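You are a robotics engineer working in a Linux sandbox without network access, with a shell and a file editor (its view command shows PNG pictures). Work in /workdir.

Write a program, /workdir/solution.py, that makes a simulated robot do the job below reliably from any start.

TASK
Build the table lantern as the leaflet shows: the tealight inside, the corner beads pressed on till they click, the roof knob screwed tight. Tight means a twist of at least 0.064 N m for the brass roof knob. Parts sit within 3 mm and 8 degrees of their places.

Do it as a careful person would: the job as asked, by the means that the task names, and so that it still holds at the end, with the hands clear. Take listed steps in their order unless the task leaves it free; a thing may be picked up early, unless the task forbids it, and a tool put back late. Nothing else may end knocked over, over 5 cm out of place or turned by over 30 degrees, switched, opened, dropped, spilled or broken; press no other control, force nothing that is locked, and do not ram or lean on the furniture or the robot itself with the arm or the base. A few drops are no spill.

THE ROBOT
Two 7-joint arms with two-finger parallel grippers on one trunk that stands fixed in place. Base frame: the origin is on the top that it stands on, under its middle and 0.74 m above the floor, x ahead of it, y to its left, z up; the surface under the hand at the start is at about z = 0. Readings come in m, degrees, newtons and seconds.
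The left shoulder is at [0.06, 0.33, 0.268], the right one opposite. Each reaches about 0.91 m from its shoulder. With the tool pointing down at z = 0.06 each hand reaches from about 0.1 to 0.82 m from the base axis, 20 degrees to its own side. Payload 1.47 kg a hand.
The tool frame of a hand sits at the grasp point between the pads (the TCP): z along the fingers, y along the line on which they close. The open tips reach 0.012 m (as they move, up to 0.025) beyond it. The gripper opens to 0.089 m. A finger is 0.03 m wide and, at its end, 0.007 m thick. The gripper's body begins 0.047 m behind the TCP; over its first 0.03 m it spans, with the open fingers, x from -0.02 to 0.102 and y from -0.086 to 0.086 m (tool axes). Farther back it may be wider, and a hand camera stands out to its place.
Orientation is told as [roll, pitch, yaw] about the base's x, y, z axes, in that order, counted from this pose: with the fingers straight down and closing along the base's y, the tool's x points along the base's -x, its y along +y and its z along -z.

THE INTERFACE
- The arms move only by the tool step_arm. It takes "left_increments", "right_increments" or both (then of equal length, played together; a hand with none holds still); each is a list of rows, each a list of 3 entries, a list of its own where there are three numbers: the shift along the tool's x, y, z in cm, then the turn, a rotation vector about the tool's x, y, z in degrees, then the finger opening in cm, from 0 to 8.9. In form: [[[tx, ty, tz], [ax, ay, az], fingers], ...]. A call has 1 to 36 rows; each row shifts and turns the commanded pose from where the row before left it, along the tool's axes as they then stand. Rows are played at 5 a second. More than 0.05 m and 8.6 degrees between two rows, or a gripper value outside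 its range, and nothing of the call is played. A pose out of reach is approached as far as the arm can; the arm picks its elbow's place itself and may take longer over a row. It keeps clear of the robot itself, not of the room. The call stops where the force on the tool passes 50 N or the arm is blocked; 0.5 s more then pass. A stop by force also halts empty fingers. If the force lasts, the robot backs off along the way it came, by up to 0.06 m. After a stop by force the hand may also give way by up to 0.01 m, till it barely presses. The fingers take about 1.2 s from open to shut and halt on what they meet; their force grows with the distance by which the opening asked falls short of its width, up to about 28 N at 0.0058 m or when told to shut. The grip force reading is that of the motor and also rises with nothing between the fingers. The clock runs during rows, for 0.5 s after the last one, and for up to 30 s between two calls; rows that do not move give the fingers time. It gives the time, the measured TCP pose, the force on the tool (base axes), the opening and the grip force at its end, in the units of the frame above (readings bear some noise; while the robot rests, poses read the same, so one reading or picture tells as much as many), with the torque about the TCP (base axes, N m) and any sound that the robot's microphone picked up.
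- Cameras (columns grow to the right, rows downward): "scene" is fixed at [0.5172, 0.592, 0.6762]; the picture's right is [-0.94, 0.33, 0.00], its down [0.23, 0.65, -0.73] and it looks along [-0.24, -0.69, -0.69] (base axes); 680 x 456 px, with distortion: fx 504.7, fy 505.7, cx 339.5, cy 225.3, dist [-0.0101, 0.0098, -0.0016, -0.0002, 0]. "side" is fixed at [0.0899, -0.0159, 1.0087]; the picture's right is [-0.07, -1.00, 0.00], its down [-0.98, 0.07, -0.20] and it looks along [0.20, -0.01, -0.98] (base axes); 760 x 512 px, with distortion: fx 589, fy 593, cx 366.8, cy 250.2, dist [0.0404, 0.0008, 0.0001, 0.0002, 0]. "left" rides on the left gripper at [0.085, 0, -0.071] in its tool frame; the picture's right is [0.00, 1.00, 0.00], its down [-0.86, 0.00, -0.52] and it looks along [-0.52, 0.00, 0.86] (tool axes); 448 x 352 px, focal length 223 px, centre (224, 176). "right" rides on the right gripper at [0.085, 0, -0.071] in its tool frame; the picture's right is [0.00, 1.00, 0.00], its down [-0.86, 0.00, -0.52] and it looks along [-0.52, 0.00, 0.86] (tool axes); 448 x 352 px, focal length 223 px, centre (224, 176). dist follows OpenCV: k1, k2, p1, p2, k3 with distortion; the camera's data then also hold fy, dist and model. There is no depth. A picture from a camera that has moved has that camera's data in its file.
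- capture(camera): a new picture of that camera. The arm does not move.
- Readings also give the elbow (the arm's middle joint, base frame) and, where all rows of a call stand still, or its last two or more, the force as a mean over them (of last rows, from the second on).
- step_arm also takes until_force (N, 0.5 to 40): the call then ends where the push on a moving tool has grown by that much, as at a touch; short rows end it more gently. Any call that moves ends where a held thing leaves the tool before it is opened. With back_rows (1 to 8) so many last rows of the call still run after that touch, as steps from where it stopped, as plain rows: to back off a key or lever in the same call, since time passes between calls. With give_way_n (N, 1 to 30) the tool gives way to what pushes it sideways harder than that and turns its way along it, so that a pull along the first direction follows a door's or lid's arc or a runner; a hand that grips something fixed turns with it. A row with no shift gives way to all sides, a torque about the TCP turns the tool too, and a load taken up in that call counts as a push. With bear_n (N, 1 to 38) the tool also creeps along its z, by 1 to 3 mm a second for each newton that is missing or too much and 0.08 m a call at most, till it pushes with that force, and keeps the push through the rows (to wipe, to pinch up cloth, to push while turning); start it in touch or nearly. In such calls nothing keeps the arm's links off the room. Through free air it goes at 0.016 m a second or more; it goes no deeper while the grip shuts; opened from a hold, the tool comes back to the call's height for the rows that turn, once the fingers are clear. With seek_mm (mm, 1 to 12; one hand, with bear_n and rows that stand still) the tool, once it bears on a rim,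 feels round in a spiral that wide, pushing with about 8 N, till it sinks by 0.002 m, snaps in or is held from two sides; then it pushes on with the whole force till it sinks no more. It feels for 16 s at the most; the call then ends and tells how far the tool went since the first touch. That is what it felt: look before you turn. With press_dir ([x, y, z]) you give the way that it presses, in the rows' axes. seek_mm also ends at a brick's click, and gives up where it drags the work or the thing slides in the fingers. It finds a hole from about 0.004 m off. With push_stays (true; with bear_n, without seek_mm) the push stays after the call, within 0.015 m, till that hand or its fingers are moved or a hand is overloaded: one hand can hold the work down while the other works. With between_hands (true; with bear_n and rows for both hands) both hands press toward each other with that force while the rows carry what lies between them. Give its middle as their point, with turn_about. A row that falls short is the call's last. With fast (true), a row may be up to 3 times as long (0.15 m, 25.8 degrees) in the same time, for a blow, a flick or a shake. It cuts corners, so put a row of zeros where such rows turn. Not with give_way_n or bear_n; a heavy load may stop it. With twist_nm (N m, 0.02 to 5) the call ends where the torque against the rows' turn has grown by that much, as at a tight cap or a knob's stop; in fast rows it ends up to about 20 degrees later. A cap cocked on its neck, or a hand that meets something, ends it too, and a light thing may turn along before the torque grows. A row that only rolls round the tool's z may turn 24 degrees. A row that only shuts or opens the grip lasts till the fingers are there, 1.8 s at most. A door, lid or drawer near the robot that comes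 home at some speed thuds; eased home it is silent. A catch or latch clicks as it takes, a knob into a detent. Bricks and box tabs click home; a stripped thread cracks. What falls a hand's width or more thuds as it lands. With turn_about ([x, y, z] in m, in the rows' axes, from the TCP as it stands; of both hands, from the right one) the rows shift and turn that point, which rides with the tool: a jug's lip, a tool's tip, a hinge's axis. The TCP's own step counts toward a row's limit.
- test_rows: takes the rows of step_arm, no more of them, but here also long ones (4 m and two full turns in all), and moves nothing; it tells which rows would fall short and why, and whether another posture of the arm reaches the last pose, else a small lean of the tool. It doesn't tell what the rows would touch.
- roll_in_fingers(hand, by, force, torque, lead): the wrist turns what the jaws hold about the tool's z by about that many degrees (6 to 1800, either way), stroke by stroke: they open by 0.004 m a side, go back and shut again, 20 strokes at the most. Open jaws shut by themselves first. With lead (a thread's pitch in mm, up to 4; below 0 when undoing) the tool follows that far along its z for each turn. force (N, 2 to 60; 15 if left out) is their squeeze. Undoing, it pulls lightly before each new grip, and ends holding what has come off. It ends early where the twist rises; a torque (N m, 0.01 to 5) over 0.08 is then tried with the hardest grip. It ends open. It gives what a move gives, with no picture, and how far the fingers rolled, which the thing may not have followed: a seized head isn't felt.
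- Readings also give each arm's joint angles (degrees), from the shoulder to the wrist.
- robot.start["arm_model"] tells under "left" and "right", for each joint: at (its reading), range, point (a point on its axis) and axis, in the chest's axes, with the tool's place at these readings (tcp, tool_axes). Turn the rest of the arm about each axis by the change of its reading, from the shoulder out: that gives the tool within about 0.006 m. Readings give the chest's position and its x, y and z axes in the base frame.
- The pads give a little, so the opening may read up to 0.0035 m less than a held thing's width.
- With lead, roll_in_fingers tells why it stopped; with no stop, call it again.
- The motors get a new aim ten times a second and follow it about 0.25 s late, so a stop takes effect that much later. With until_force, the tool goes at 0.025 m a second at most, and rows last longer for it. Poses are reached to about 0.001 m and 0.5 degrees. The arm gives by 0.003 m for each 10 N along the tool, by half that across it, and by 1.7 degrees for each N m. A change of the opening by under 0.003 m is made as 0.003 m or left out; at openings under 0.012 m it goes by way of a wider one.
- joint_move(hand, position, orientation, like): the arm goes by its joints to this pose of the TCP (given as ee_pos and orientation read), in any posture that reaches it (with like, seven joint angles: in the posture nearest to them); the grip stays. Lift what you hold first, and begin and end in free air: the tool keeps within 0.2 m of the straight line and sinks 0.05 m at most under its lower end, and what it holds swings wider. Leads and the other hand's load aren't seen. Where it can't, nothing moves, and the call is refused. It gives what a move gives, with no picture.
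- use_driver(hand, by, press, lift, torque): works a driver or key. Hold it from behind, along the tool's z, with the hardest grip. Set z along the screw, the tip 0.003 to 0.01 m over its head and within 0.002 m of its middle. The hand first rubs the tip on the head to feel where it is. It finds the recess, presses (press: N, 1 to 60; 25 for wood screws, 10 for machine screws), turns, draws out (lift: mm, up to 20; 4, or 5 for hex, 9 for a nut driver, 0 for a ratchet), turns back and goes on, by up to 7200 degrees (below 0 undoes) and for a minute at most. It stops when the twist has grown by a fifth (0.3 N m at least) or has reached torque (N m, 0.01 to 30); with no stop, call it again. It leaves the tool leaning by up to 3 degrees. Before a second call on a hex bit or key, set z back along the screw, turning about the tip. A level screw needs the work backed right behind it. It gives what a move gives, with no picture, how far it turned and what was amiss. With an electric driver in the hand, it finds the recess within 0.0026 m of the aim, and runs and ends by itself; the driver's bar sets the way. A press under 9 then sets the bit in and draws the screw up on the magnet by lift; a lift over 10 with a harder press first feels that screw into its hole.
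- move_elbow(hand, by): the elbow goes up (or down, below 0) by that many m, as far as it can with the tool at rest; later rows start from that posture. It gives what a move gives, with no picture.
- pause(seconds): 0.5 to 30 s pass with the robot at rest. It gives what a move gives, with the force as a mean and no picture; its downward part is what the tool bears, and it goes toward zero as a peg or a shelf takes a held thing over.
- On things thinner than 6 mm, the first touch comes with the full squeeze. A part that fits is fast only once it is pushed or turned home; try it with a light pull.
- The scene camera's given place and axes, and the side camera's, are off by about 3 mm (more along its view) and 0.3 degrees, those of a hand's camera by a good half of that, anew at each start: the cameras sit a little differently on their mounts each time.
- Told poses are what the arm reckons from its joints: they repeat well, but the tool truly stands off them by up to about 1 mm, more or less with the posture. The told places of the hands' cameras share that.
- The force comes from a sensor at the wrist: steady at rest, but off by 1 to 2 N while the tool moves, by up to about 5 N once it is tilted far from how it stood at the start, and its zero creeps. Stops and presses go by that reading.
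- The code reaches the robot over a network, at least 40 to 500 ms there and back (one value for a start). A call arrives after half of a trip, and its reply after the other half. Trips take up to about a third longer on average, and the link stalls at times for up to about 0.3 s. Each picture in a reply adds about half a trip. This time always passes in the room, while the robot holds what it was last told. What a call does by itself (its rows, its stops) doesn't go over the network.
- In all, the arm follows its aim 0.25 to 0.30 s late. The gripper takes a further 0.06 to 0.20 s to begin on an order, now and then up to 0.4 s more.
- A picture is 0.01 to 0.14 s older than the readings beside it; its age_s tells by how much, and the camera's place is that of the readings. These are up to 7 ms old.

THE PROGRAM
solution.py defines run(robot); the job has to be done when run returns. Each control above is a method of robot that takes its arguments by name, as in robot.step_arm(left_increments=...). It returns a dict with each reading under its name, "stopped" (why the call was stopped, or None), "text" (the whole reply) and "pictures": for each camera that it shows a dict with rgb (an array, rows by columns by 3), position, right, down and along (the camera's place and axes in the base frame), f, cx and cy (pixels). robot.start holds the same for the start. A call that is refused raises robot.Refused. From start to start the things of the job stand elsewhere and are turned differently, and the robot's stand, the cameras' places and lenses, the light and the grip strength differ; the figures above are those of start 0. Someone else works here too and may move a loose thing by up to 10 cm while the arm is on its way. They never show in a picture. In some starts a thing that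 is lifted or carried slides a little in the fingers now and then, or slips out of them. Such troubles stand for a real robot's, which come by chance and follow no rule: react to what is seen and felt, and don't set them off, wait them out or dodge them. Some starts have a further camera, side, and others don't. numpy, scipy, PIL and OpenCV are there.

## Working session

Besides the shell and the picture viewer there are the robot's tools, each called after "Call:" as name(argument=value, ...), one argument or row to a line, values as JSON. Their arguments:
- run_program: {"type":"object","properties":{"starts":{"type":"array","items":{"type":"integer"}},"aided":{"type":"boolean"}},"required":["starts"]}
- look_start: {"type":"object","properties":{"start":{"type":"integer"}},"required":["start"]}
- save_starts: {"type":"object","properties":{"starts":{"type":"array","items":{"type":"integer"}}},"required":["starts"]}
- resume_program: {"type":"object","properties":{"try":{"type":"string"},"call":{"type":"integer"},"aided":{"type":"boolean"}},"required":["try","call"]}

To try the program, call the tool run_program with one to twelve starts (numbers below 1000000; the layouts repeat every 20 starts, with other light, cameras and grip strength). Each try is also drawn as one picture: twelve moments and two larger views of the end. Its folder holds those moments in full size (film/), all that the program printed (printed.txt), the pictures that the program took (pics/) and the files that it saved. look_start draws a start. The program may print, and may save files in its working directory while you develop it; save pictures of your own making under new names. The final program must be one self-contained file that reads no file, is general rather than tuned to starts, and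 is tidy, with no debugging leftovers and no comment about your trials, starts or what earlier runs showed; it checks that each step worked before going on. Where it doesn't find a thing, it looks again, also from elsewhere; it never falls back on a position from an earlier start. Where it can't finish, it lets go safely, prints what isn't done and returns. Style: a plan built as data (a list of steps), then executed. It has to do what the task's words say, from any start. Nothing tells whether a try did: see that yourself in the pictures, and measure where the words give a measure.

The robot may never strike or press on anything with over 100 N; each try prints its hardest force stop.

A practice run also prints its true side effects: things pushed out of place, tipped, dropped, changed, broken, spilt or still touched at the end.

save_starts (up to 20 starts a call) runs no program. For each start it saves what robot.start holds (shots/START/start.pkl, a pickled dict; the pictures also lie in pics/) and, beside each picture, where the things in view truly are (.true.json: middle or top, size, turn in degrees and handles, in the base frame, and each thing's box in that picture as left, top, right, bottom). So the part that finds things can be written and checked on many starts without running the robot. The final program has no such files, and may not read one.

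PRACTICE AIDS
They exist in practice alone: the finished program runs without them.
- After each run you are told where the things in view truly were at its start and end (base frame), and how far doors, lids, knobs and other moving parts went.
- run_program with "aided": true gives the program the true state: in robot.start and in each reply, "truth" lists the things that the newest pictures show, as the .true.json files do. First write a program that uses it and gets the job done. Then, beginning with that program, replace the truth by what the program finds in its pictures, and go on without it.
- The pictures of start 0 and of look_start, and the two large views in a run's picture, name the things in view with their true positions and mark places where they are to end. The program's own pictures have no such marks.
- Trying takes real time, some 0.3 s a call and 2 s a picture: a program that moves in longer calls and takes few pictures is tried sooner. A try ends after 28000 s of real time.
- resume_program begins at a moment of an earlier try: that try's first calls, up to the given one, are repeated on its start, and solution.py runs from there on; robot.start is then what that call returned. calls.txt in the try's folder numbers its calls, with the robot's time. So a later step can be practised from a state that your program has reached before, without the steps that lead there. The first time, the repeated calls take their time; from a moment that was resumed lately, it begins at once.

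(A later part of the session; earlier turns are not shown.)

Call:
run_program(
  starts=[1,2,6,9,10,13],
)

```text
start 1: the program ran to its end; ended at 655 s after 259 calls; force stops 1, the hardest at 50 N; side effects: none; picture: runs/031_start1/film.png
truly, at the start (base frame, m): lantern base middle [0.331, 0.036, 0.066], turned -100.0 degrees; brass tealight dish middle [0.316, -0.155, 0.007], turned 72.0 degrees; tealight middle [0.089, -0.012, 0.009], turned 70.0 degrees; grooved post middle [0.475, 0.262, 0.062], turned 89.0 degrees; grooved post middle [0.474, 0.208, 0.062], turned 179.0 degrees; grooved post middle [0.473, 0.154, 0.062], turned 89.0 degrees; grooved post middle [0.473, 0.1, 0.062], turned 179.0 degrees; red window panel middle [0.494, -0.157, 0.052], turned -90.0 degrees; yellow window panel middle [0.414, -0.273, 0.052], turned -90.0 degrees; green window panel middle [0.494, -0.273, 0.052], turned -90.0 degrees; blue window panel middle [0.414, -0.157, 0.052], turned -90.0 degrees; square frame middle [0.296, 0.237, 0.019], turned -83.0 degrees; copper roof middle [0.255, -0.255, 0.029], turned 9.0 degrees; white corner bead middle [0.403, 0.203, 0.008], turned 38.0 degrees; white corner bead middle [0.272, -0.074, 0.008], turned -171.0 degrees; white corner bead middle [0.346, -0.097, 0.008], turned 172.0 degrees
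truly, at the end (base frame, m): lantern base middle [0.331, 0.036, 0.066], turned -100.0 degrees; brass tealight dish middle [0.316, -0.155, 0.007], turned 72.0 degrees; tealight middle [0.089, -0.012, 0.009], turned 70.0 degrees; grooved post middle [0.475, 0.262, 0.062], turned 89.0 degrees; grooved post middle [0.474, 0.208, 0.062], turned 179.0 degrees; grooved post middle [0.473, 0.154, 0.062], turned 89.0 degrees; grooved post middle [0.473, 0.1, 0.062], turned 179.0 degrees; red window panel middle [0.494, -0.157, 0.052], turned -90.0 degrees; yellow window panel middle [0.414, -0.273, 0.052], turned -90.0 degrees; green window panel middle [0.494, -0.273, 0.052], turned -90.0 degrees; blue window panel middle [0.414, -0.157, 0.052], turned -90.0 degrees; square frame middle [0.296, 0.237, 0.019], turned -83.0 degrees; copper roof middle [0.255, -0.255, 0.029], turned 9.0 degrees; white corner bead middle [0.403, 0.203, 0.008], turned 38.0 degrees; white corner bead middle [0.273, -0.087, 0.008], turned -161.0 degrees; white corner bead middle [0.346, -0.097, 0.008], turned 172.0 degrees
t655 The lantern is built.

start 2: the program ran to its end; ended at 542 s after 226 calls; force stops 0; side effects: none; picture: runs/031_start2/film.png
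truly, at the start (base frame, m): lantern base middle [0.344, -0.007, 0.066], turned -6.0 degrees; brass tealight dish middle [0.105, -0.195, 0.007], turned 109.0 degrees; tealight middle [0.337, -0.367, 0.009], turned -35.0 degrees; grooved post middle [0.479, 0.246, 0.062], turned 86.0 degrees; grooved post middle [0.475, 0.192, 0.062], turned 176.0 degrees; grooved post middle [0.472, 0.138, 0.062], turned 86.0 degrees; grooved post middle [0.468, 0.084, 0.062], turned 176.0 degrees; red window panel middle [0.494, -0.157, 0.052], turned -90.0 degrees; yellow window panel middle [0.414, -0.273, 0.052], turned -90.0 degrees; green window panel middle [0.494, -0.273, 0.052], turned -90.0 degrees; blue window panel middle [0.414, -0.157, 0.052], turned -90.0 degrees; square frame middle [0.207, 0.2, 0.019], turned -67.0 degrees; copper roof middle [0.629, -0.289, 0.029], turned -92.0 degrees; white corner bead middle [0.569, 0.34, 0.008], turned -61.0 degrees; white corner bead middle [0.481, -0.056, 0.008], turned -101.0 degrees; white corner bead middle [0.242, -0.131, 0.008], turned -113.0 degrees
truly, at the end (base frame, m): lantern base middle [0.344, -0.007, 0.066], turned -6.0 degrees; brass tealight dish middle [0.105, -0.195, 0.007], turned 109.0 degrees; tealight middle [0.337, -0.367, 0.009], turned -35.0 degrees; grooved post middle [0.479, 0.246, 0.062], turned 86.0 degrees; grooved post middle [0.475, 0.192, 0.062], turned 176.0 degrees; grooved post middle [0.472, 0.138, 0.062], turned 86.0 degrees; grooved post middle [0.468, 0.084, 0.062], turned 176.0 degrees; red window panel middle [0.494, -0.157, 0.052], turned -90.0 degrees; yellow window panel middle [0.414, -0.273, 0.052], turned -90.0 degrees; green window panel middle [0.494, -0.273, 0.052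], turned -90.0 degrees; blue window panel middle [0.414, -0.157, 0.052], turned -90.0 degrees; square frame middle [0.207, 0.2, 0.019], turned -67.0 degrees; copper roof middle [0.629, -0.289, 0.029], turned -92.0 degrees; white corner bead middle [0.569, 0.34, 0.008], turned -61.0 degrees; white corner bead middle [0.481, -0.056, 0.008], turned -101.0 degrees; white corner bead middle [0.298, -0.138, 0.008], turned -116.0 degrees
t542 The lantern is built.

start 6: the program ran to its end; ended at 522 s after 225 calls; force stops 0; side effects: none; picture: runs/031_start6/film.png
truly, at the start (base frame, m): lantern base middle [0.347, 0.01, 0.066], turned -90.0 degrees; brass tealight dish middle [0.289, -0.122, 0.007], turned 71.0 degrees; tealight middle [0.499, 0.001, 0.009], turned -69.0 degrees; grooved post middle [0.476, 0.275, 0.062], turned 89.0 degrees; grooved post middle [0.475, 0.221, 0.062], turned 179.0 degrees; grooved post middle [0.475, 0.167, 0.062], turned 89.0 degrees; grooved post middle [0.474, 0.113, 0.062], turned 179.0 degrees; red window panel middle [0.494, -0.157, 0.052], turned -90.0 degrees; yellow window panel middle [0.414, -0.273, 0.052], turned -90.0 degrees; green window panel middle [0.494, -0.273, 0.052], turned -90.0 degrees; blue window panel middle [0.414, -0.157, 0.052], turned -90.0 degrees; square frame middle [0.194, 0.196, 0.019], turned -123.0 degrees; copper roof middle [0.222, -0.327, 0.029], turned -44.0 degrees; white corner bead middle [0.367, -0.119, 0.008], turned 101.0 degrees; white corner bead middle [0.447, -0.061, 0.008], turned 6.0 degrees; white corner bead middle [0.147, -0.053, 0.008], turned -157.0 degrees
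truly, at the end (base frame, m): lantern base middle [0.347, 0.01, 0.066], turned -90.0 degrees; brass tealight dish middle [0.289, -0.122, 0.007], turned 71.0 degrees; tealight middle [0.499, 0.001, 0.009], turned -69.0 degrees; grooved post middle [0.476, 0.275, 0.062], turned 89.0 degrees; grooved post middle [0.475, 0.221, 0.062], turned 179.0 degrees; grooved post middle [0.475, 0.167, 0.062], turned 89.0 degrees; grooved post middle [0.474, 0.113, 0.062], turned 179.0 degrees; red window panel middle [0.494, -0.157, 0.052], turned -90.0 degrees; yellow window panel middle [0.414, -0.273, 0.052], turned -90.0 degrees; green window panel middle [0.494, -0.273, 0.052], turned -90.0 degrees; blue window panel middle [0.414, -0.157, 0.052], turned -90.0 degrees; square frame middle [0.194, 0.196, 0.019], turned -123.0 degrees; copper roof middle [0.222, -0.327, 0.029], turned -44.0 degrees; white corner bead middle [0.367, -0.119, 0.008], turned 101.0 degrees; white corner bead middle [0.447, -0.061, 0.008], turned 6.0 degrees; white corner bead middle [0.147, -0.053, 0.008], turned -157.0 degrees
t522 The lantern is built.

start 9: the program ran to its end; ended at 585 s after 241 calls; force stops 1, the hardest at 50 N; side effects: none; picture: runs/031_start9/film.png
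truly, at the start (base frame, m): lantern base middle [0.232, -0.019, 0.066], turned 80.0 degrees; brass tealight dish middle [0.183, -0.314, 0.007], turned -14.0 degrees; tealight middle [0.091, -0.157, 0.009], turned 148.0 degrees; grooved post middle [0.384, 0.232, 0.062], turned 96.0 degrees; grooved post middle [0.39, 0.178, 0.062], turned -174.0 degrees; grooved post middle [0.395, 0.125, 0.062], turned 96.0 degrees; grooved post middle [0.401, 0.071, 0.062], turned -174.0 degrees; red window panel middle [0.45, -0.232, 0.052], turned -91.0 degrees; yellow window panel middle [0.367, -0.346, 0.052], turned -91.0 degrees; green window panel middle [0.447, -0.348, 0.052], turned -91.0 degrees; blue window panel middle [0.37, -0.23, 0.052], turned -91.0 degrees; square frame middle [0.206, 0.178, 0.019], turned -60.0 degrees; copper roof middle [0.247, -0.43, 0.029], turned 56.0 degrees; white corner bead middle [0.247, -0.144, 0.008], turned -67.0 degrees; white corner bead middle [0.551, -0.318, 0.008], turned 173.0 degrees; white corner bead middle [0.28, -0.199, 0.008], turned -102.0 degrees
truly, at the end (base frame, m): lantern base middle [0.232, -0.019, 0.066], turned 80.0 degrees; brass tealight dish middle [0.183, -0.314, 0.007], turned -14.0 degrees; tealight middle [0.091, -0.157, 0.009], turned 148.0 degrees; grooved post middle [0.384, 0.232, 0.062], turned 96.0 degrees; grooved post middle [0.39, 0.178, 0.062], turned -174.0 degrees; grooved post middle [0.395, 0.125, 0.062], turned 96.0 degrees; grooved post middle [0.401, 0.071, 0.062], turned -174.0 degrees; red window panel middle [0.45, -0.232, 0.052], turned -91.0 degrees; yellow window panel middle [0.367, -0.346, 0.052], turned -91.0 degrees; green window panel middle [0.447, -0.348, 0.052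], turned -91.0 degrees; blue window panel middle [0.37, -0.23, 0.052], turned -91.0 degrees; square frame middle [0.206, 0.178, 0.019], turned -60.0 degrees; copper roof middle [0.247, -0.43, 0.029], turned 56.0 degrees; white corner bead middle [0.247, -0.144, 0.008], turned -67.0 degrees; white corner bead middle [0.551, -0.318, 0.008], turned 173.0 degrees; white corner bead middle [0.301, -0.201, 0.008], turned -94.0 degrees
t585 The lantern is built.

start 10: the program ran to its end; ended at 620 s after 258 calls; force stops 0; side effects: none; picture: runs/031_start10/film.png
truly, at the start (base frame, m): lantern base middle [0.343, -0.02, 0.066], turned -89.0 degrees; brass tealight dish middle [0.336, -0.163, 0.007], turned -169.0 degrees; tealight middle [0.141, -0.084, 0.009], turned 52.0 degrees; grooved post middle [0.465, 0.299, 0.062], turned 98.0 degrees; grooved post middle [0.472, 0.245, 0.062], turned -172.0 degrees; grooved post middle [0.479, 0.192, 0.062], turned 98.0 degrees; grooved post middle [0.486, 0.138, 0.062], turned -172.0 degrees; red window panel middle [0.487, -0.174, 0.052], turned -89.0 degrees; yellow window panel middle [0.408, -0.291, 0.052], turned -89.0 degrees; green window panel middle [0.488, -0.29, 0.052], turned -89.0 degrees; blue window panel middle [0.407, -0.175, 0.052], turned -89.0 degrees; square frame middle [0.256, 0.218, 0.019], turned -59.0 degrees; copper roof middle [0.201, -0.263, 0.029], turned 168.0 degrees; white corner bead middle [0.469, -0.033, 0.008], turned 52.0 degrees; white corner bead middle [0.232, -0.108, 0.008], turned 0.0 degrees; white corner bead middle [0.55, -0.282, 0.008], turned 72.0 degrees
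truly, at the end (base frame, m): lantern base middle [0.343, -0.02, 0.066], turned -89.0 degrees; brass tealight dish middle [0.336, -0.163, 0.007], turned -169.0 degrees; tealight middle [0.141, -0.084, 0.009], turned 52.0 degrees; grooved post middle [0.465, 0.299, 0.062], turned 98.0 degrees; grooved post middle [0.472, 0.245, 0.062], turned -172.0 degrees; grooved post middle [0.479, 0.192, 0.062], turned 98.0 degrees; grooved post middle [0.486, 0.138, 0.062], turned -172.0 degrees; red window panel middle [0.487, -0.174, 0.052], turned -89.0 degrees; yellow window panel middle [0.408, -0.291, 0.052], turned -89.0 degrees; green window panel middle [0.488, -0.29, 0.052], turned -89.0 degrees; blue window panel middle [0.407, -0.175, 0.052], turned -89.0 degrees; square frame middle [0.256, 0.218, 0.019], turned -59.0 degrees; copper roof middle [0.201, -0.263, 0.029], turned 168.0 degrees; white corner bead middle [0.468, 0.01, 0.008], turned 41.0 degrees; white corner bead middle [0.218, -0.128, 0.008], turned 4.0 degrees; white corner bead middle [0.55, -0.282, 0.008], turned 72.0 degrees
t620 The lantern is built.

start 13: the program ran to its end; ended at 400 s after 177 calls; force stops 0; side effects: none; picture: runs/031_start13/film.png
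truly, at the start (base frame, m): lantern base middle [0.301, -0.034, 0.066], turned -93.0 degrees; brass tealight dish middle [0.012, -0.094, 0.007], turned -77.0 degrees; tealight middle [0.164, -0.167, 0.009], turned -133.0 degrees; grooved post middle [0.431, 0.261, 0.062], turned 79.0 degrees; grooved post middle [0.42, 0.208, 0.062], turned 169.0 degrees; grooved post middle [0.41, 0.155, 0.062], turned 79.0 degrees; grooved post middle [0.399, 0.102, 0.062], turned 169.0 degrees; red window panel middle [0.445, -0.208, 0.052], turned -90.0 degrees; yellow window panel middle [0.364, -0.323, 0.052], turned -90.0 degrees; green window panel middle [0.444, -0.324, 0.052], turned -90.0 degrees; blue window panel middle [0.365, -0.207, 0.052], turned -90.0 degrees; square frame middle [0.193, 0.165, 0.019], turned -104.0 degrees; copper roof middle [0.188, -0.336, 0.029], turned -179.0 degrees; white corner bead middle [0.405, -0.083, 0.008], turned 45.0 degrees; white corner bead middle [0.274, -0.202, 0.008], turned -33.0 degrees; white corner bead middle [0.409, -0.021, 0.008], turned 112.0 degrees
truly, at the end (base frame, m): lantern base middle [0.301, -0.034, 0.066], turned -93.0 degrees; brass tealight dish middle [0.012, -0.094, 0.007], turned -77.0 degrees; tealight middle [0.164, -0.167, 0.009], turned -133.0 degrees; grooved post middle [0.431, 0.261, 0.062], turned 79.0 degrees; grooved post middle [0.42, 0.208, 0.062], turned 169.0 degrees; grooved post middle [0.41, 0.155, 0.062], turned 79.0 degrees; grooved post middle [0.399, 0.102, 0.062], turned 169.0 degrees; red window panel middle [0.445, -0.208, 0.052], turned -90.0 degrees; yellow window panel middle [0.364, -0.324, 0.052], turned -90.0 degrees; green window panel middle [0.444, -0.324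, 0.052], turned -90.0 degrees; blue window panel middle [0.363, -0.208, 0.052], turned -90.0 degrees; square frame middle [0.193, 0.165, 0.019], turned -104.0 degrees; copper roof middle [0.188, -0.336, 0.029], turned -179.0 degrees; white corner bead middle [0.405, -0.083, 0.008], turned 45.0 degrees; white corner bead middle [0.281, -0.196, 0.008], turned -34.0 degrees; white corner bead middle [0.409, -0.021, 0.008], turned 112.0 degrees
t400 The lantern is built.
```

```bash
cd /workdir && ls && wc -l src/*.py && ls runs | tail -20
```

```text
att.py
dbg.py
dev.py
drops.pkl
ds.py
e1.py
e10.py
e11.py
e12.py
e13.py
e14.py
e15.py
e16.py
e2.py
e3.py
e4.py
e5.py
e6.py
e7.py
e8.py
e9.py
ed.py
geo.py
held.pkl
hs.py
lg.sh
lib0.py
m1.py
m1b.py
m1c.py
mk.sh
mont.py
pics
runs
shots
solution.py
src
start0
t.py
t1.py
t10.py
t11.py
t12.py
t13.py
t14.py
t15.py
t16.py
t17.py
t18.py
t19.py
t2.py
t20.py
t21.py
t22.py
t23.py
t24.py
t25.py
t26.py
t27.py
t28.py
t29.py
t3.py
t30.py
t4.py
t5.py
t6.py
t7.py
t8.py
t9.py
tl.sh
tr.py
v
vis.py
x0.py
x1.py
x2.py
x3.py
  189 src/a_base.py
  129 src/b_hand.py
  217 src/c_view.py
  180 src/d_parts.py
   80 src/e_find.py
  174 src/f_bench.py
  588 src/g_job.py
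 1557 total
028_start12
028_start2
028_start3
028_start5
028_start6
028_start7
028_start9
029_start5
030_start1
030_start10
030_start2
030_start6
030_start7
030_start9
031_start1
031_start10
031_start13
031_start2
031_start6
031_start9
```

```bash
cd /workdir && grep -E "TIP|hole|ROLLED|!!|stroke" runs/031*/log.txt | cut -c1-220; cat x3.py; cat dev.py
```

```text
runs/031_start1/log.txt:  111     stroke 36.3 [279.7 -86.   36.6]  [-1.2, 1.1, 2.7]
runs/031_start1/log.txt:  121 TIP bead
runs/031_start1/log.txt:  183     hole bead [281.19 -90.1 ] None
runs/031_start1/log.txt:  183 ROLLED False
runs/031_start1/log.txt:  210     stroke 39.6 [120.8 -87.   39.8]  [-0.6, 0.8, 1.2]
runs/031_start1/log.txt:  220 TIP knob
runs/031_start1/log.txt:  286     hole knob [106.73 -87.55] None
runs/031_start1/log.txt:  286 ROLLED False
runs/031_start1/log.txt:  359     stroke 37.6 [258.1 -84.4  37.2]  [0.1, -0.7, 2.7]
runs/031_start1/log.txt:  369 TIP bead
runs/031_start1/log.txt:  436     hole bead [259.27 -84.42] None
runs/031_start1/log.txt:  436 ROLLED False
runs/031_start1/log.txt:  479     stroke 39.6 [  82.7 -111.3   39.5]  [0.4, 1.1, 2.5]
runs/031_start1/log.txt:  488 TIP knob
runs/031_start1/log.txt:  544     hole knob [  91.5  -103.14] None
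runs/031_start1/log.txt:  544 ROLLED False
runs/031_start1/log.txt:  570     stroke 36.1 [271.6 -86.8  36.8] STOP [0.2, 1.0, 0.1]
runs/031_start1/log.txt:  580 TIP bead
runs/031_start1/log.txt:  647     hole bead [272.62 -87.23] None
runs/031_start1/log.txt:  647 ROLLED False
runs/031_start1/log.txt:  655 !! The lantern is built.
runs/031_start10/log.txt:  104     stroke 36.1 [480.3 -12.3  36.7]  [0.0, -0.5, 1.3]
runs/031_start10/log.txt:  114 TIP bead
runs/031_start10/log.txt:  174     hole bead [480.16 -11.47] None
runs/031_start10/log.txt:  174 ROLLED False
runs/031_start10/log.txt:  204     stroke 38.9 [496.9 -48.4  39.5]  [0.4, -1.4, 2.7]
runs/031_start10/log.txt:  213 TIP knob
runs/031_start10/log.txt:  275     hole knob [496.3 -50.4] None
runs/031_start10/log.txt:  275 ROLLED False
runs/031_start10/log.txt:  302     stroke 36.0 [466.   14.6  36.1]  [1.5, -0.5, 2.4]
runs/031_start10/log.txt:  311 TIP bead
runs/031_start10/log.txt:  375     hole bead [467.81  10.58] None
runs/031_start10/log.txt:  375 ROLLED False
runs/031_start10/log.txt:  402     stroke 38.8 [481.5 -72.5  39. ]  [1.5, 0.6, 2.2]
runs/031_start10/log.txt:  412 TIP knob
runs/031_start10/log.txt:  472     hole knob [484.28 -67.17] None
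runs/031_start10/log.txt:  472 ROLLED False
runs/031_start10/log.txt:  540     stroke 36.2 [ 217.8 -129.5   36.5]  [0.4, 0.6, 2.7]
runs/031_start10/log.txt:  550 TIP bead
runs/031_start10/log.txt:  612     hole bead [ 217.9  -127.94] None
runs/031_start10/log.txt:  612 ROLLED False
runs/031_start10/log.txt:  620 !! The lantern is built.
runs/031_start13/log.txt:   97     stroke 36.3 [ 240.2 -161.8   36.5]  [-0.4, -0.4, 3.5]
runs/031_start13/log.txt:  107 TIP bead
runs/031_start13/log.txt:  166     hole bead [ 241.61 -160.1 ] None
runs/031_start13/log.txt:  166 ROLLED False
runs/031_start13/log.txt:  192     stroke 36.8 [ 293.  -184.    36.8]  [0.1, -0.2, 0.2]
runs/031_start13/log.txt:  202 TIP bead
runs/031_start13/log.txt:  249     hole bead [ 280.84 -195.66] FAIL
runs/031_start13/log.txt:  249 !! stopped in row 1 (right hand): the force on the tool changed by as much as was asked; the commanded pose now lies on the row's line, as far along as the tool got
runs/031_start13/log.txt:  279     stroke 39.9 [ 283.1 -263.1   40.1]  [0.3, 0.2, 0.5]
runs/031_start13/log.txt:  288 TIP knob
runs/031_start13/log.txt:  344     hole knob [ 296.11 -271.04] None
runs/031_start13/log.txt:  344 ROLLED False
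runs/031_start13/log.txt:  393     hole bead [ 280.91 -195.89] FAIL
runs/031_start13/log.txt:  393 !! stopped in row 1 (right hand): the force on the tool changed by as much as was asked; the commanded pose now lies on the row's line, as far along as the tool got
runs/031_start13/log.txt:  400 !! The lantern is built.
runs/031_start2/log.txt:  104     stroke 36.7 [ 248.4 -149.6   36.2]  [-1.9, -2.6, 11.0]
runs/031_start2/log.txt:  113 TIP bead
runs/031_start2/log.txt:  176     hole bead [ 246.85 -144.58] None
runs/031_start2/log.txt:  176 ROLLED False
runs/031_start2/log.txt:  256     stroke 36.1 [ 272.  -129.5   36.5]  [-0.3, 0.6, 3.7]
runs/031_start2/log.txt:  266 TIP bead
runs/031_start2/log.txt:  330     hole bead [ 271.63 -129.74] None
runs/031_start2/log.txt:  330 ROLLED False
runs/031_start2/log.txt:  357     stroke 40.2 [ 223.2 -230.    40. ]  [0.2, 0.7, 0.9]
runs/031_start2/log.txt:  367 TIP knob
runs/031_start2/log.txt:  430     hole knob [ 216.82 -217.44] None
runs/031_start2/log.txt:  430 ROLLED False
runs/031_start2/log.txt:  460     stroke 36.4 [ 299.2 -137.5   36.6]  [-0.7, 0.8, 4.3]
runs/031_start2/log.txt:  469 TIP bead
runs/031_start2/log.txt:  534     hole bead [ 298.4  -136.95] None
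runs/031_start2/log.txt:  534 ROLLED False
runs/031_start2/log.txt:  542 !! The lantern is built.
runs/031_start6/log.txt:  100     stroke 37.1 [179.7 -55.6  37.1]  [0.2, -0.5, 2.8]
runs/031_start6/log.txt:  110 TIP bead
runs/031_start6/log.txt:  172     hole bead [191.11 -49.53] None
runs/031_start6/log.txt:  172 ROLLED False
runs/031_start6/log.txt:  197     stroke 37.0 [176.9 -40.6  37.1]  [0.8, -0.6, 2.7]
runs/031_start6/log.txt:  206 TIP bead
runs/031_start6/log.txt:  270     hole bead [174.65 -40.28] None
runs/031_start6/log.txt:  270 ROLLED False
runs/031_start6/log.txt:  338     stroke 39.3 [ 369.3 -185.8   39.5]  [-0.3, 0.8, 0.4]
runs/031_start6/log.txt:  347 TIP knob
runs/031_start6/log.txt:  405     hole knob [ 348.47 -186.15] None
runs/031_start6/log.txt:  405 ROLLED False
runs/031_start6/log.txt:  439     stroke 36.6 [164.4 -17.4  39.6]  [0.0, -1.0, 12.9]
runs/031_start6/log.txt:  449 TIP bead
runs/031_start6/log.txt:  514     hole bead [164.48 -20.07] None
runs/031_start6/log.txt:  514 ROLLED False
runs/031_start6/log.txt:  522 !! The lantern is built.
runs/031_start9/log.txt:  104     stroke 36.5 [ 295.6 -190.3   36.2]  [-0.3, -0.3, 2.3]
runs/031_start9/log.txt:  113 TIP bead
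runs/031_start9/log.txt:  174     hole bead [ 292.65 -192.1 ] None
runs/031_start9/log.txt:  174 ROLLED False
runs/031_start9/log.txt:  202     stroke 39.6 [463.7 -27.3  39.3]  [0.2, 1.4, 2.8]
runs/031_start9/log.txt:  211 TIP knob
runs/031_start9/log.txt:  276     hole knob [463.95 -20.68] None
runs/031_start9/log.txt:  276 ROLLED False
runs/031_start9/log.txt:  302     stroke 36.5 [ 291.7 -206.4   36.4]  [0.0, 0.4, 0.2]
runs/031_start9/log.txt:  311 TIP bead
runs/031_start9/log.txt:  378     hole bead [ 291.96 -200.01] None
runs/031_start9/log.txt:  378 ROLLED False
runs/031_start9/log.txt:  409     stroke 39.0 [447.7 -19.3  39.4]  [1.9, -0.2, 3.9]
runs/031_start9/log.txt:  418 TIP knob
runs/031_start9/log.txt:  477     hole knob [446.38 -20.66] None
runs/031_start9/log.txt:  477 ROLLED False
runs/031_start9/log.txt:  506     stroke 36.3 [ 296.  -200.2   36.8] STOP [0.0, 0.1, 0.0]
runs/031_start9/log.txt:  516 TIP bead
runs/031_start9/log.txt:  577     hole bead [ 301.61 -201.2 ] None
runs/031_start9/log.txt:  577 ROLLED False
runs/031_start9/log.txt:  585 !! The lantern is built.

def tip(job,step):
    bench=job.bench
    try:
        opts=[(norm((p.pose.p-h.shoulder)[:2]-0)+300*(p.pose.p[0]<200)+RNG.random()*200,h,p,st) for p in bench.loose if p.kind is step.kind for h in job.hands if (st:=best_stroke(bench,h,p,rz(RNG.random()*360)@vec(.3,0,.95)))]
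        if not opts: return
        _,hand,part,(start,end)=min(opts,key=lambda o:o[0]);job.use(hand);job.calibrate()
        if not job.reaches(start): return
        if not part.tumbled:
            job.travel(start.shifted(100*UP),OPEN);p0=part.pose.p;job.measure(part,hand.look(),doubt=4);start,end=(q.shifted(part.pose.p-p0) for q in (start,end))
            job.travel(start.shifted(15*UP),RAILS*part.kind.radius);hand.move(start.shifted(-4*UP),until_force=GENTLY,shift=4.5)
            a=hand.pose.shifted(-.5*UP);hand.move(a,Pose(a.p+(end.p-start.p)*RNG.uniform(.55,.9),a.R),until_force=20,shift=4);job.go(hand.aim.shifted(30*UP));job.rise()
            L('TIP',part.kind.name)
            bench.loose.remove(part);part=replace(job.search(part.kind,part.pose.p),tumbled=True);bench.loose.append(part)
        job.roll_upright(part);L('ROLLED',part.tumbled);job.rise()
    except Trouble as e:
        L('!!',e)
        job.recover(e)
import dataclasses
S={s.kind:s for s in PLAN if s.kind}
def final(job,step):
    _st['step']='end survey';job.survey(0)
def mk(f,k):
    def a(job,step):
        _st['job'],_st['step']=job,step.name;L('==',step.name);return f(job,step)
    return dataclasses.replace(S[k],action=a,name=f.__name__[0]+' '+k.name) if k else Step('end',a)
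_run2=run
def run(robot):
    global RNG,PLAN
    RNG=np.random.default_rng(int(abs(robot.start['left_ee_pos'][0])*1e4)+int(robot.start['pictures']['left']['rgb'].sum()))
    PLAN=[PLAN[0],mk(tip,BEAD),mk(tip,KNOB),mk(tip,BEAD),mk(tip,KNOB),mk(tip,BEAD)]
    _run2(robot)


# ======== development logging (not part of the final program)
import pickle,time as _time
np.set_printoptions(precision=2,suppress=True,linewidth=200)
_log=open('log.txt','w');_st={'t':0,'n':0,'job':None,'step':''};_print=print
def L(*a): _print('%5.0f'%_st['t'],*a,file=_log,flush=True)
def print(*a): L('!!',*a);_print('t%.0f'%_st['t'],str(a[0])[:75]) if str(a[0])[:3] in('Not','The') else 0
def six(p): return np.r_[p.p,turn_of(rz(-p.yaw)@p.R)[:2],wrap(p.yaw)]
def sixt(p): return np.r_[p.p,turn_of(p.R)]
_read=Hand.read
def read(self,r):
    _read(self,r);_st['t']=r.get('t',0)
    x=[l for l in r['text'].split('\n') if not l.startswith(('left','right','chest','t:')) and l.strip()]
    x=' | '.join(x).replace("the force on the tool changed by as much as was asked; the commanded pose now lies on the row's line, as far along as the tool got",'TOUCH')
    if x and 'TOUCH' not in x[-8:]: L('   text',x[:330])
    if self.elbow[2]<330: L('   LOW ELBOW',self.side,self.elbow)
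Hand.read=read
def look(self):
    r=self.robot.capture(camera=self.side);pic=r['pictures'][self.side];job=_st['job']
    rec=dict(pic,side=self.side,tool=(self.pose.p,self.pose.R),width=self.width,mount=self.mount,tag=_st['step'][:14],truth=r.get('truth'),t=_st['t'],
      held=job.held and (job.held.kind.name,job.held.pose.p,job.held.pose.R),lantern=job.bench.lantern and (job.bench.lantern.p,job.bench.lantern.R),
      built=[(p.kind.name,p.pose.p,p.pose.R) for p in job.bench.built],loose=[(p.kind.name,p.pose.p,p.pose.R) for p in job.bench.loose])
    with open('views.pkl','ab') as f: pickle.dump(rec,f)
    L('  look',_st['n'],self.side[0],self.pose.p.round(),'yaw %.0f tilt %.0f'%(wrap(self.pose.yaw),tilt_of(self.pose)),'q7 %.0f/%.0f'%(self.joints[6],self.wrist(self.pose)),'elb %.0f'%self.elbow[2],'w %.1f'%self.width);_st['n']+=1
    return View(self,pic)
Hand.look=look
_fit=fit;_shares=[]
def fit(*a,**k):
    r=_fit(*a,**k);_shares.append(r[1]);return r
def _wrap(cls,name,after):
    f=getattr(cls,name)
    def g(self,*a,**k):
        _shares.clear();before=after(self,None,None,*a,**k);r='FAIL'
        try: r=f(self,*a,**k);return r
        finally: after(self,before if before is not None else 0,r,*a,**k)
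    setattr(cls,name,g)
def sh(): return 'share %.2f (first %.2f)'%(max(_shares),_shares[0]) if _shares else ''
def a_measure(s,b,r,part,view,**k):
    if b is None: return part.pose
    L('    part',part.kind.name,six(b.inverse()@part.pose)[[0,1,5]],sh(),r or '')
def a_lantern(s,b,r,*a,**k):
    if b is None: return s.bench.lantern
    L('    lantern',six(s.bench.lantern),sh(),s.hand.mount if k else '',r or '')
def a_held(s,b,r,*a,**k):
    if b is None: return s.held.pose
    P=Pose((0,0,18));L('    held',sixt(P.inverse()@s.held.pose@b.inverse()@P),sh(),r or '')
def a_lower(s,b,r,goal,*a,**k):
    if b is None: return 1
    L('    lower',r if r=='FAIL' else round(r,1),'off',(s.hand.pose.p-goal.p)[:2],'F',s.hand.reply[s.hand.side+'_force'],a,'stop' if s.hand.reply['stopped'] else 'free')
def a_find(s,b,r,kind,*a,**k):
    if b is None: return 1
    L('    find',kind.name,r if r=='FAIL' else [six(p.pose)[[0,1,5]].round().tolist() for p in r])
def a_line(s,b,r,step,goal):
    if b is None: return 1
    if r!='FAIL': L('    host shift',(s.bench.lantern@step.seat).inverse().at((r@s.held.pose).p),sh() and _shares[-1])
_wrap(Job,'measure',a_measure);_wrap(Job,'measure_lantern',a_lantern);_wrap(Job,'measure_held',a_held);_wrap(Job,'lower',a_lower);_wrap(Bench,'find',a_find);_wrap(Job,'line_up',a_line)
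for _s in PLAN:
    def _a(job,step,f=_s.action):
        _st['job'],_st['step']=job,step.name;L('==',step.name);return f(job,step)
    _s.action=_a
_reaches=Hand.reaches
def reaches(self,way):
    r=_reaches(self,way)
    if not r: L('    barred',self.side,way[-1].p.round(),'yaw %.0f tilt %.0f'%(wrap(way[-1].yaw),tilt_of(way[-1])))
    return r
Hand.reaches=reaches
def a_hole(s,b,r,part):
    if b is None: return 1
    L('    hole',part.kind.name,part.pose.p[:2],r if r is None or isinstance(r,str) else 'tilt %.0f az %.0f'%(np.degrees(np.arccos(-r[2])),heading(r)))
def a_seat(s,b,r):
    if b is None: return 1
    L('    seat',np.array(_shares),r or '')
def a_room(s,b,r,parts):
    if b is None: return s.bench.lantern
    L('    room',six(b),'->',six(s.bench.lantern),r or '')
_wrap(Job,'find_hole',a_hole);_wrap(Job,'check_seat',a_seat);_wrap(Job,'make_room',a_room)
_do=Hand.do
def do(self,c,**k):
    r=_do(self,c,**k);L('    do',c,self.pose.p,'w %.1f'%self.width);return r
Hand.do=do
_move=Hand.move
def move(self,*a,**k):
    a0=self.aim;w0=self.width
    r=_move(self,*a,**k)
    with open('moves.pkl','ab') as f: pickle.dump(dict(t=_st['t'],side=self.side,a0=(a0.p,a0.R),goal=a and (a[-1].p,a[-1].R),pose=(self.pose.p,self.pose.R),stopped=r,k=k,F=self.reply[self.side+'_force'],T=self.reply[self.side+'_ft_torque'],w=self.width,G=self.reply[self.side+'_grip_force'],q=self.joints,elb=self.elbow,held=_st['job'].held and _st['job'].held.kind.name),f)
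    if k.get('shift')==4: L('    stroke',a0.p[2].round(1),self.pose.p,'STOP' if r else '',self.reply[self.side+'_force'])
    if 'bear_n' in k: L('    bear',k['bear_n'],self.pose.p,'yaw %.1f'%self.pose.yaw,'twist',self.twist,self.reply[self.side+'_force'])
    return r
Hand.move=move
_run=run
def run(robot):
    t0=_time.time()
    try: _run(robot)
    except Exception as e:
        import traceback;L(traceback.format_exc());_print('CRASH',repr(e)[:200],traceback.extract_tb(e.__traceback__)[-1][1:3]);raise SystemExit(1)
    finally: L('real %.0f s'%(_time.time()-t0))
```

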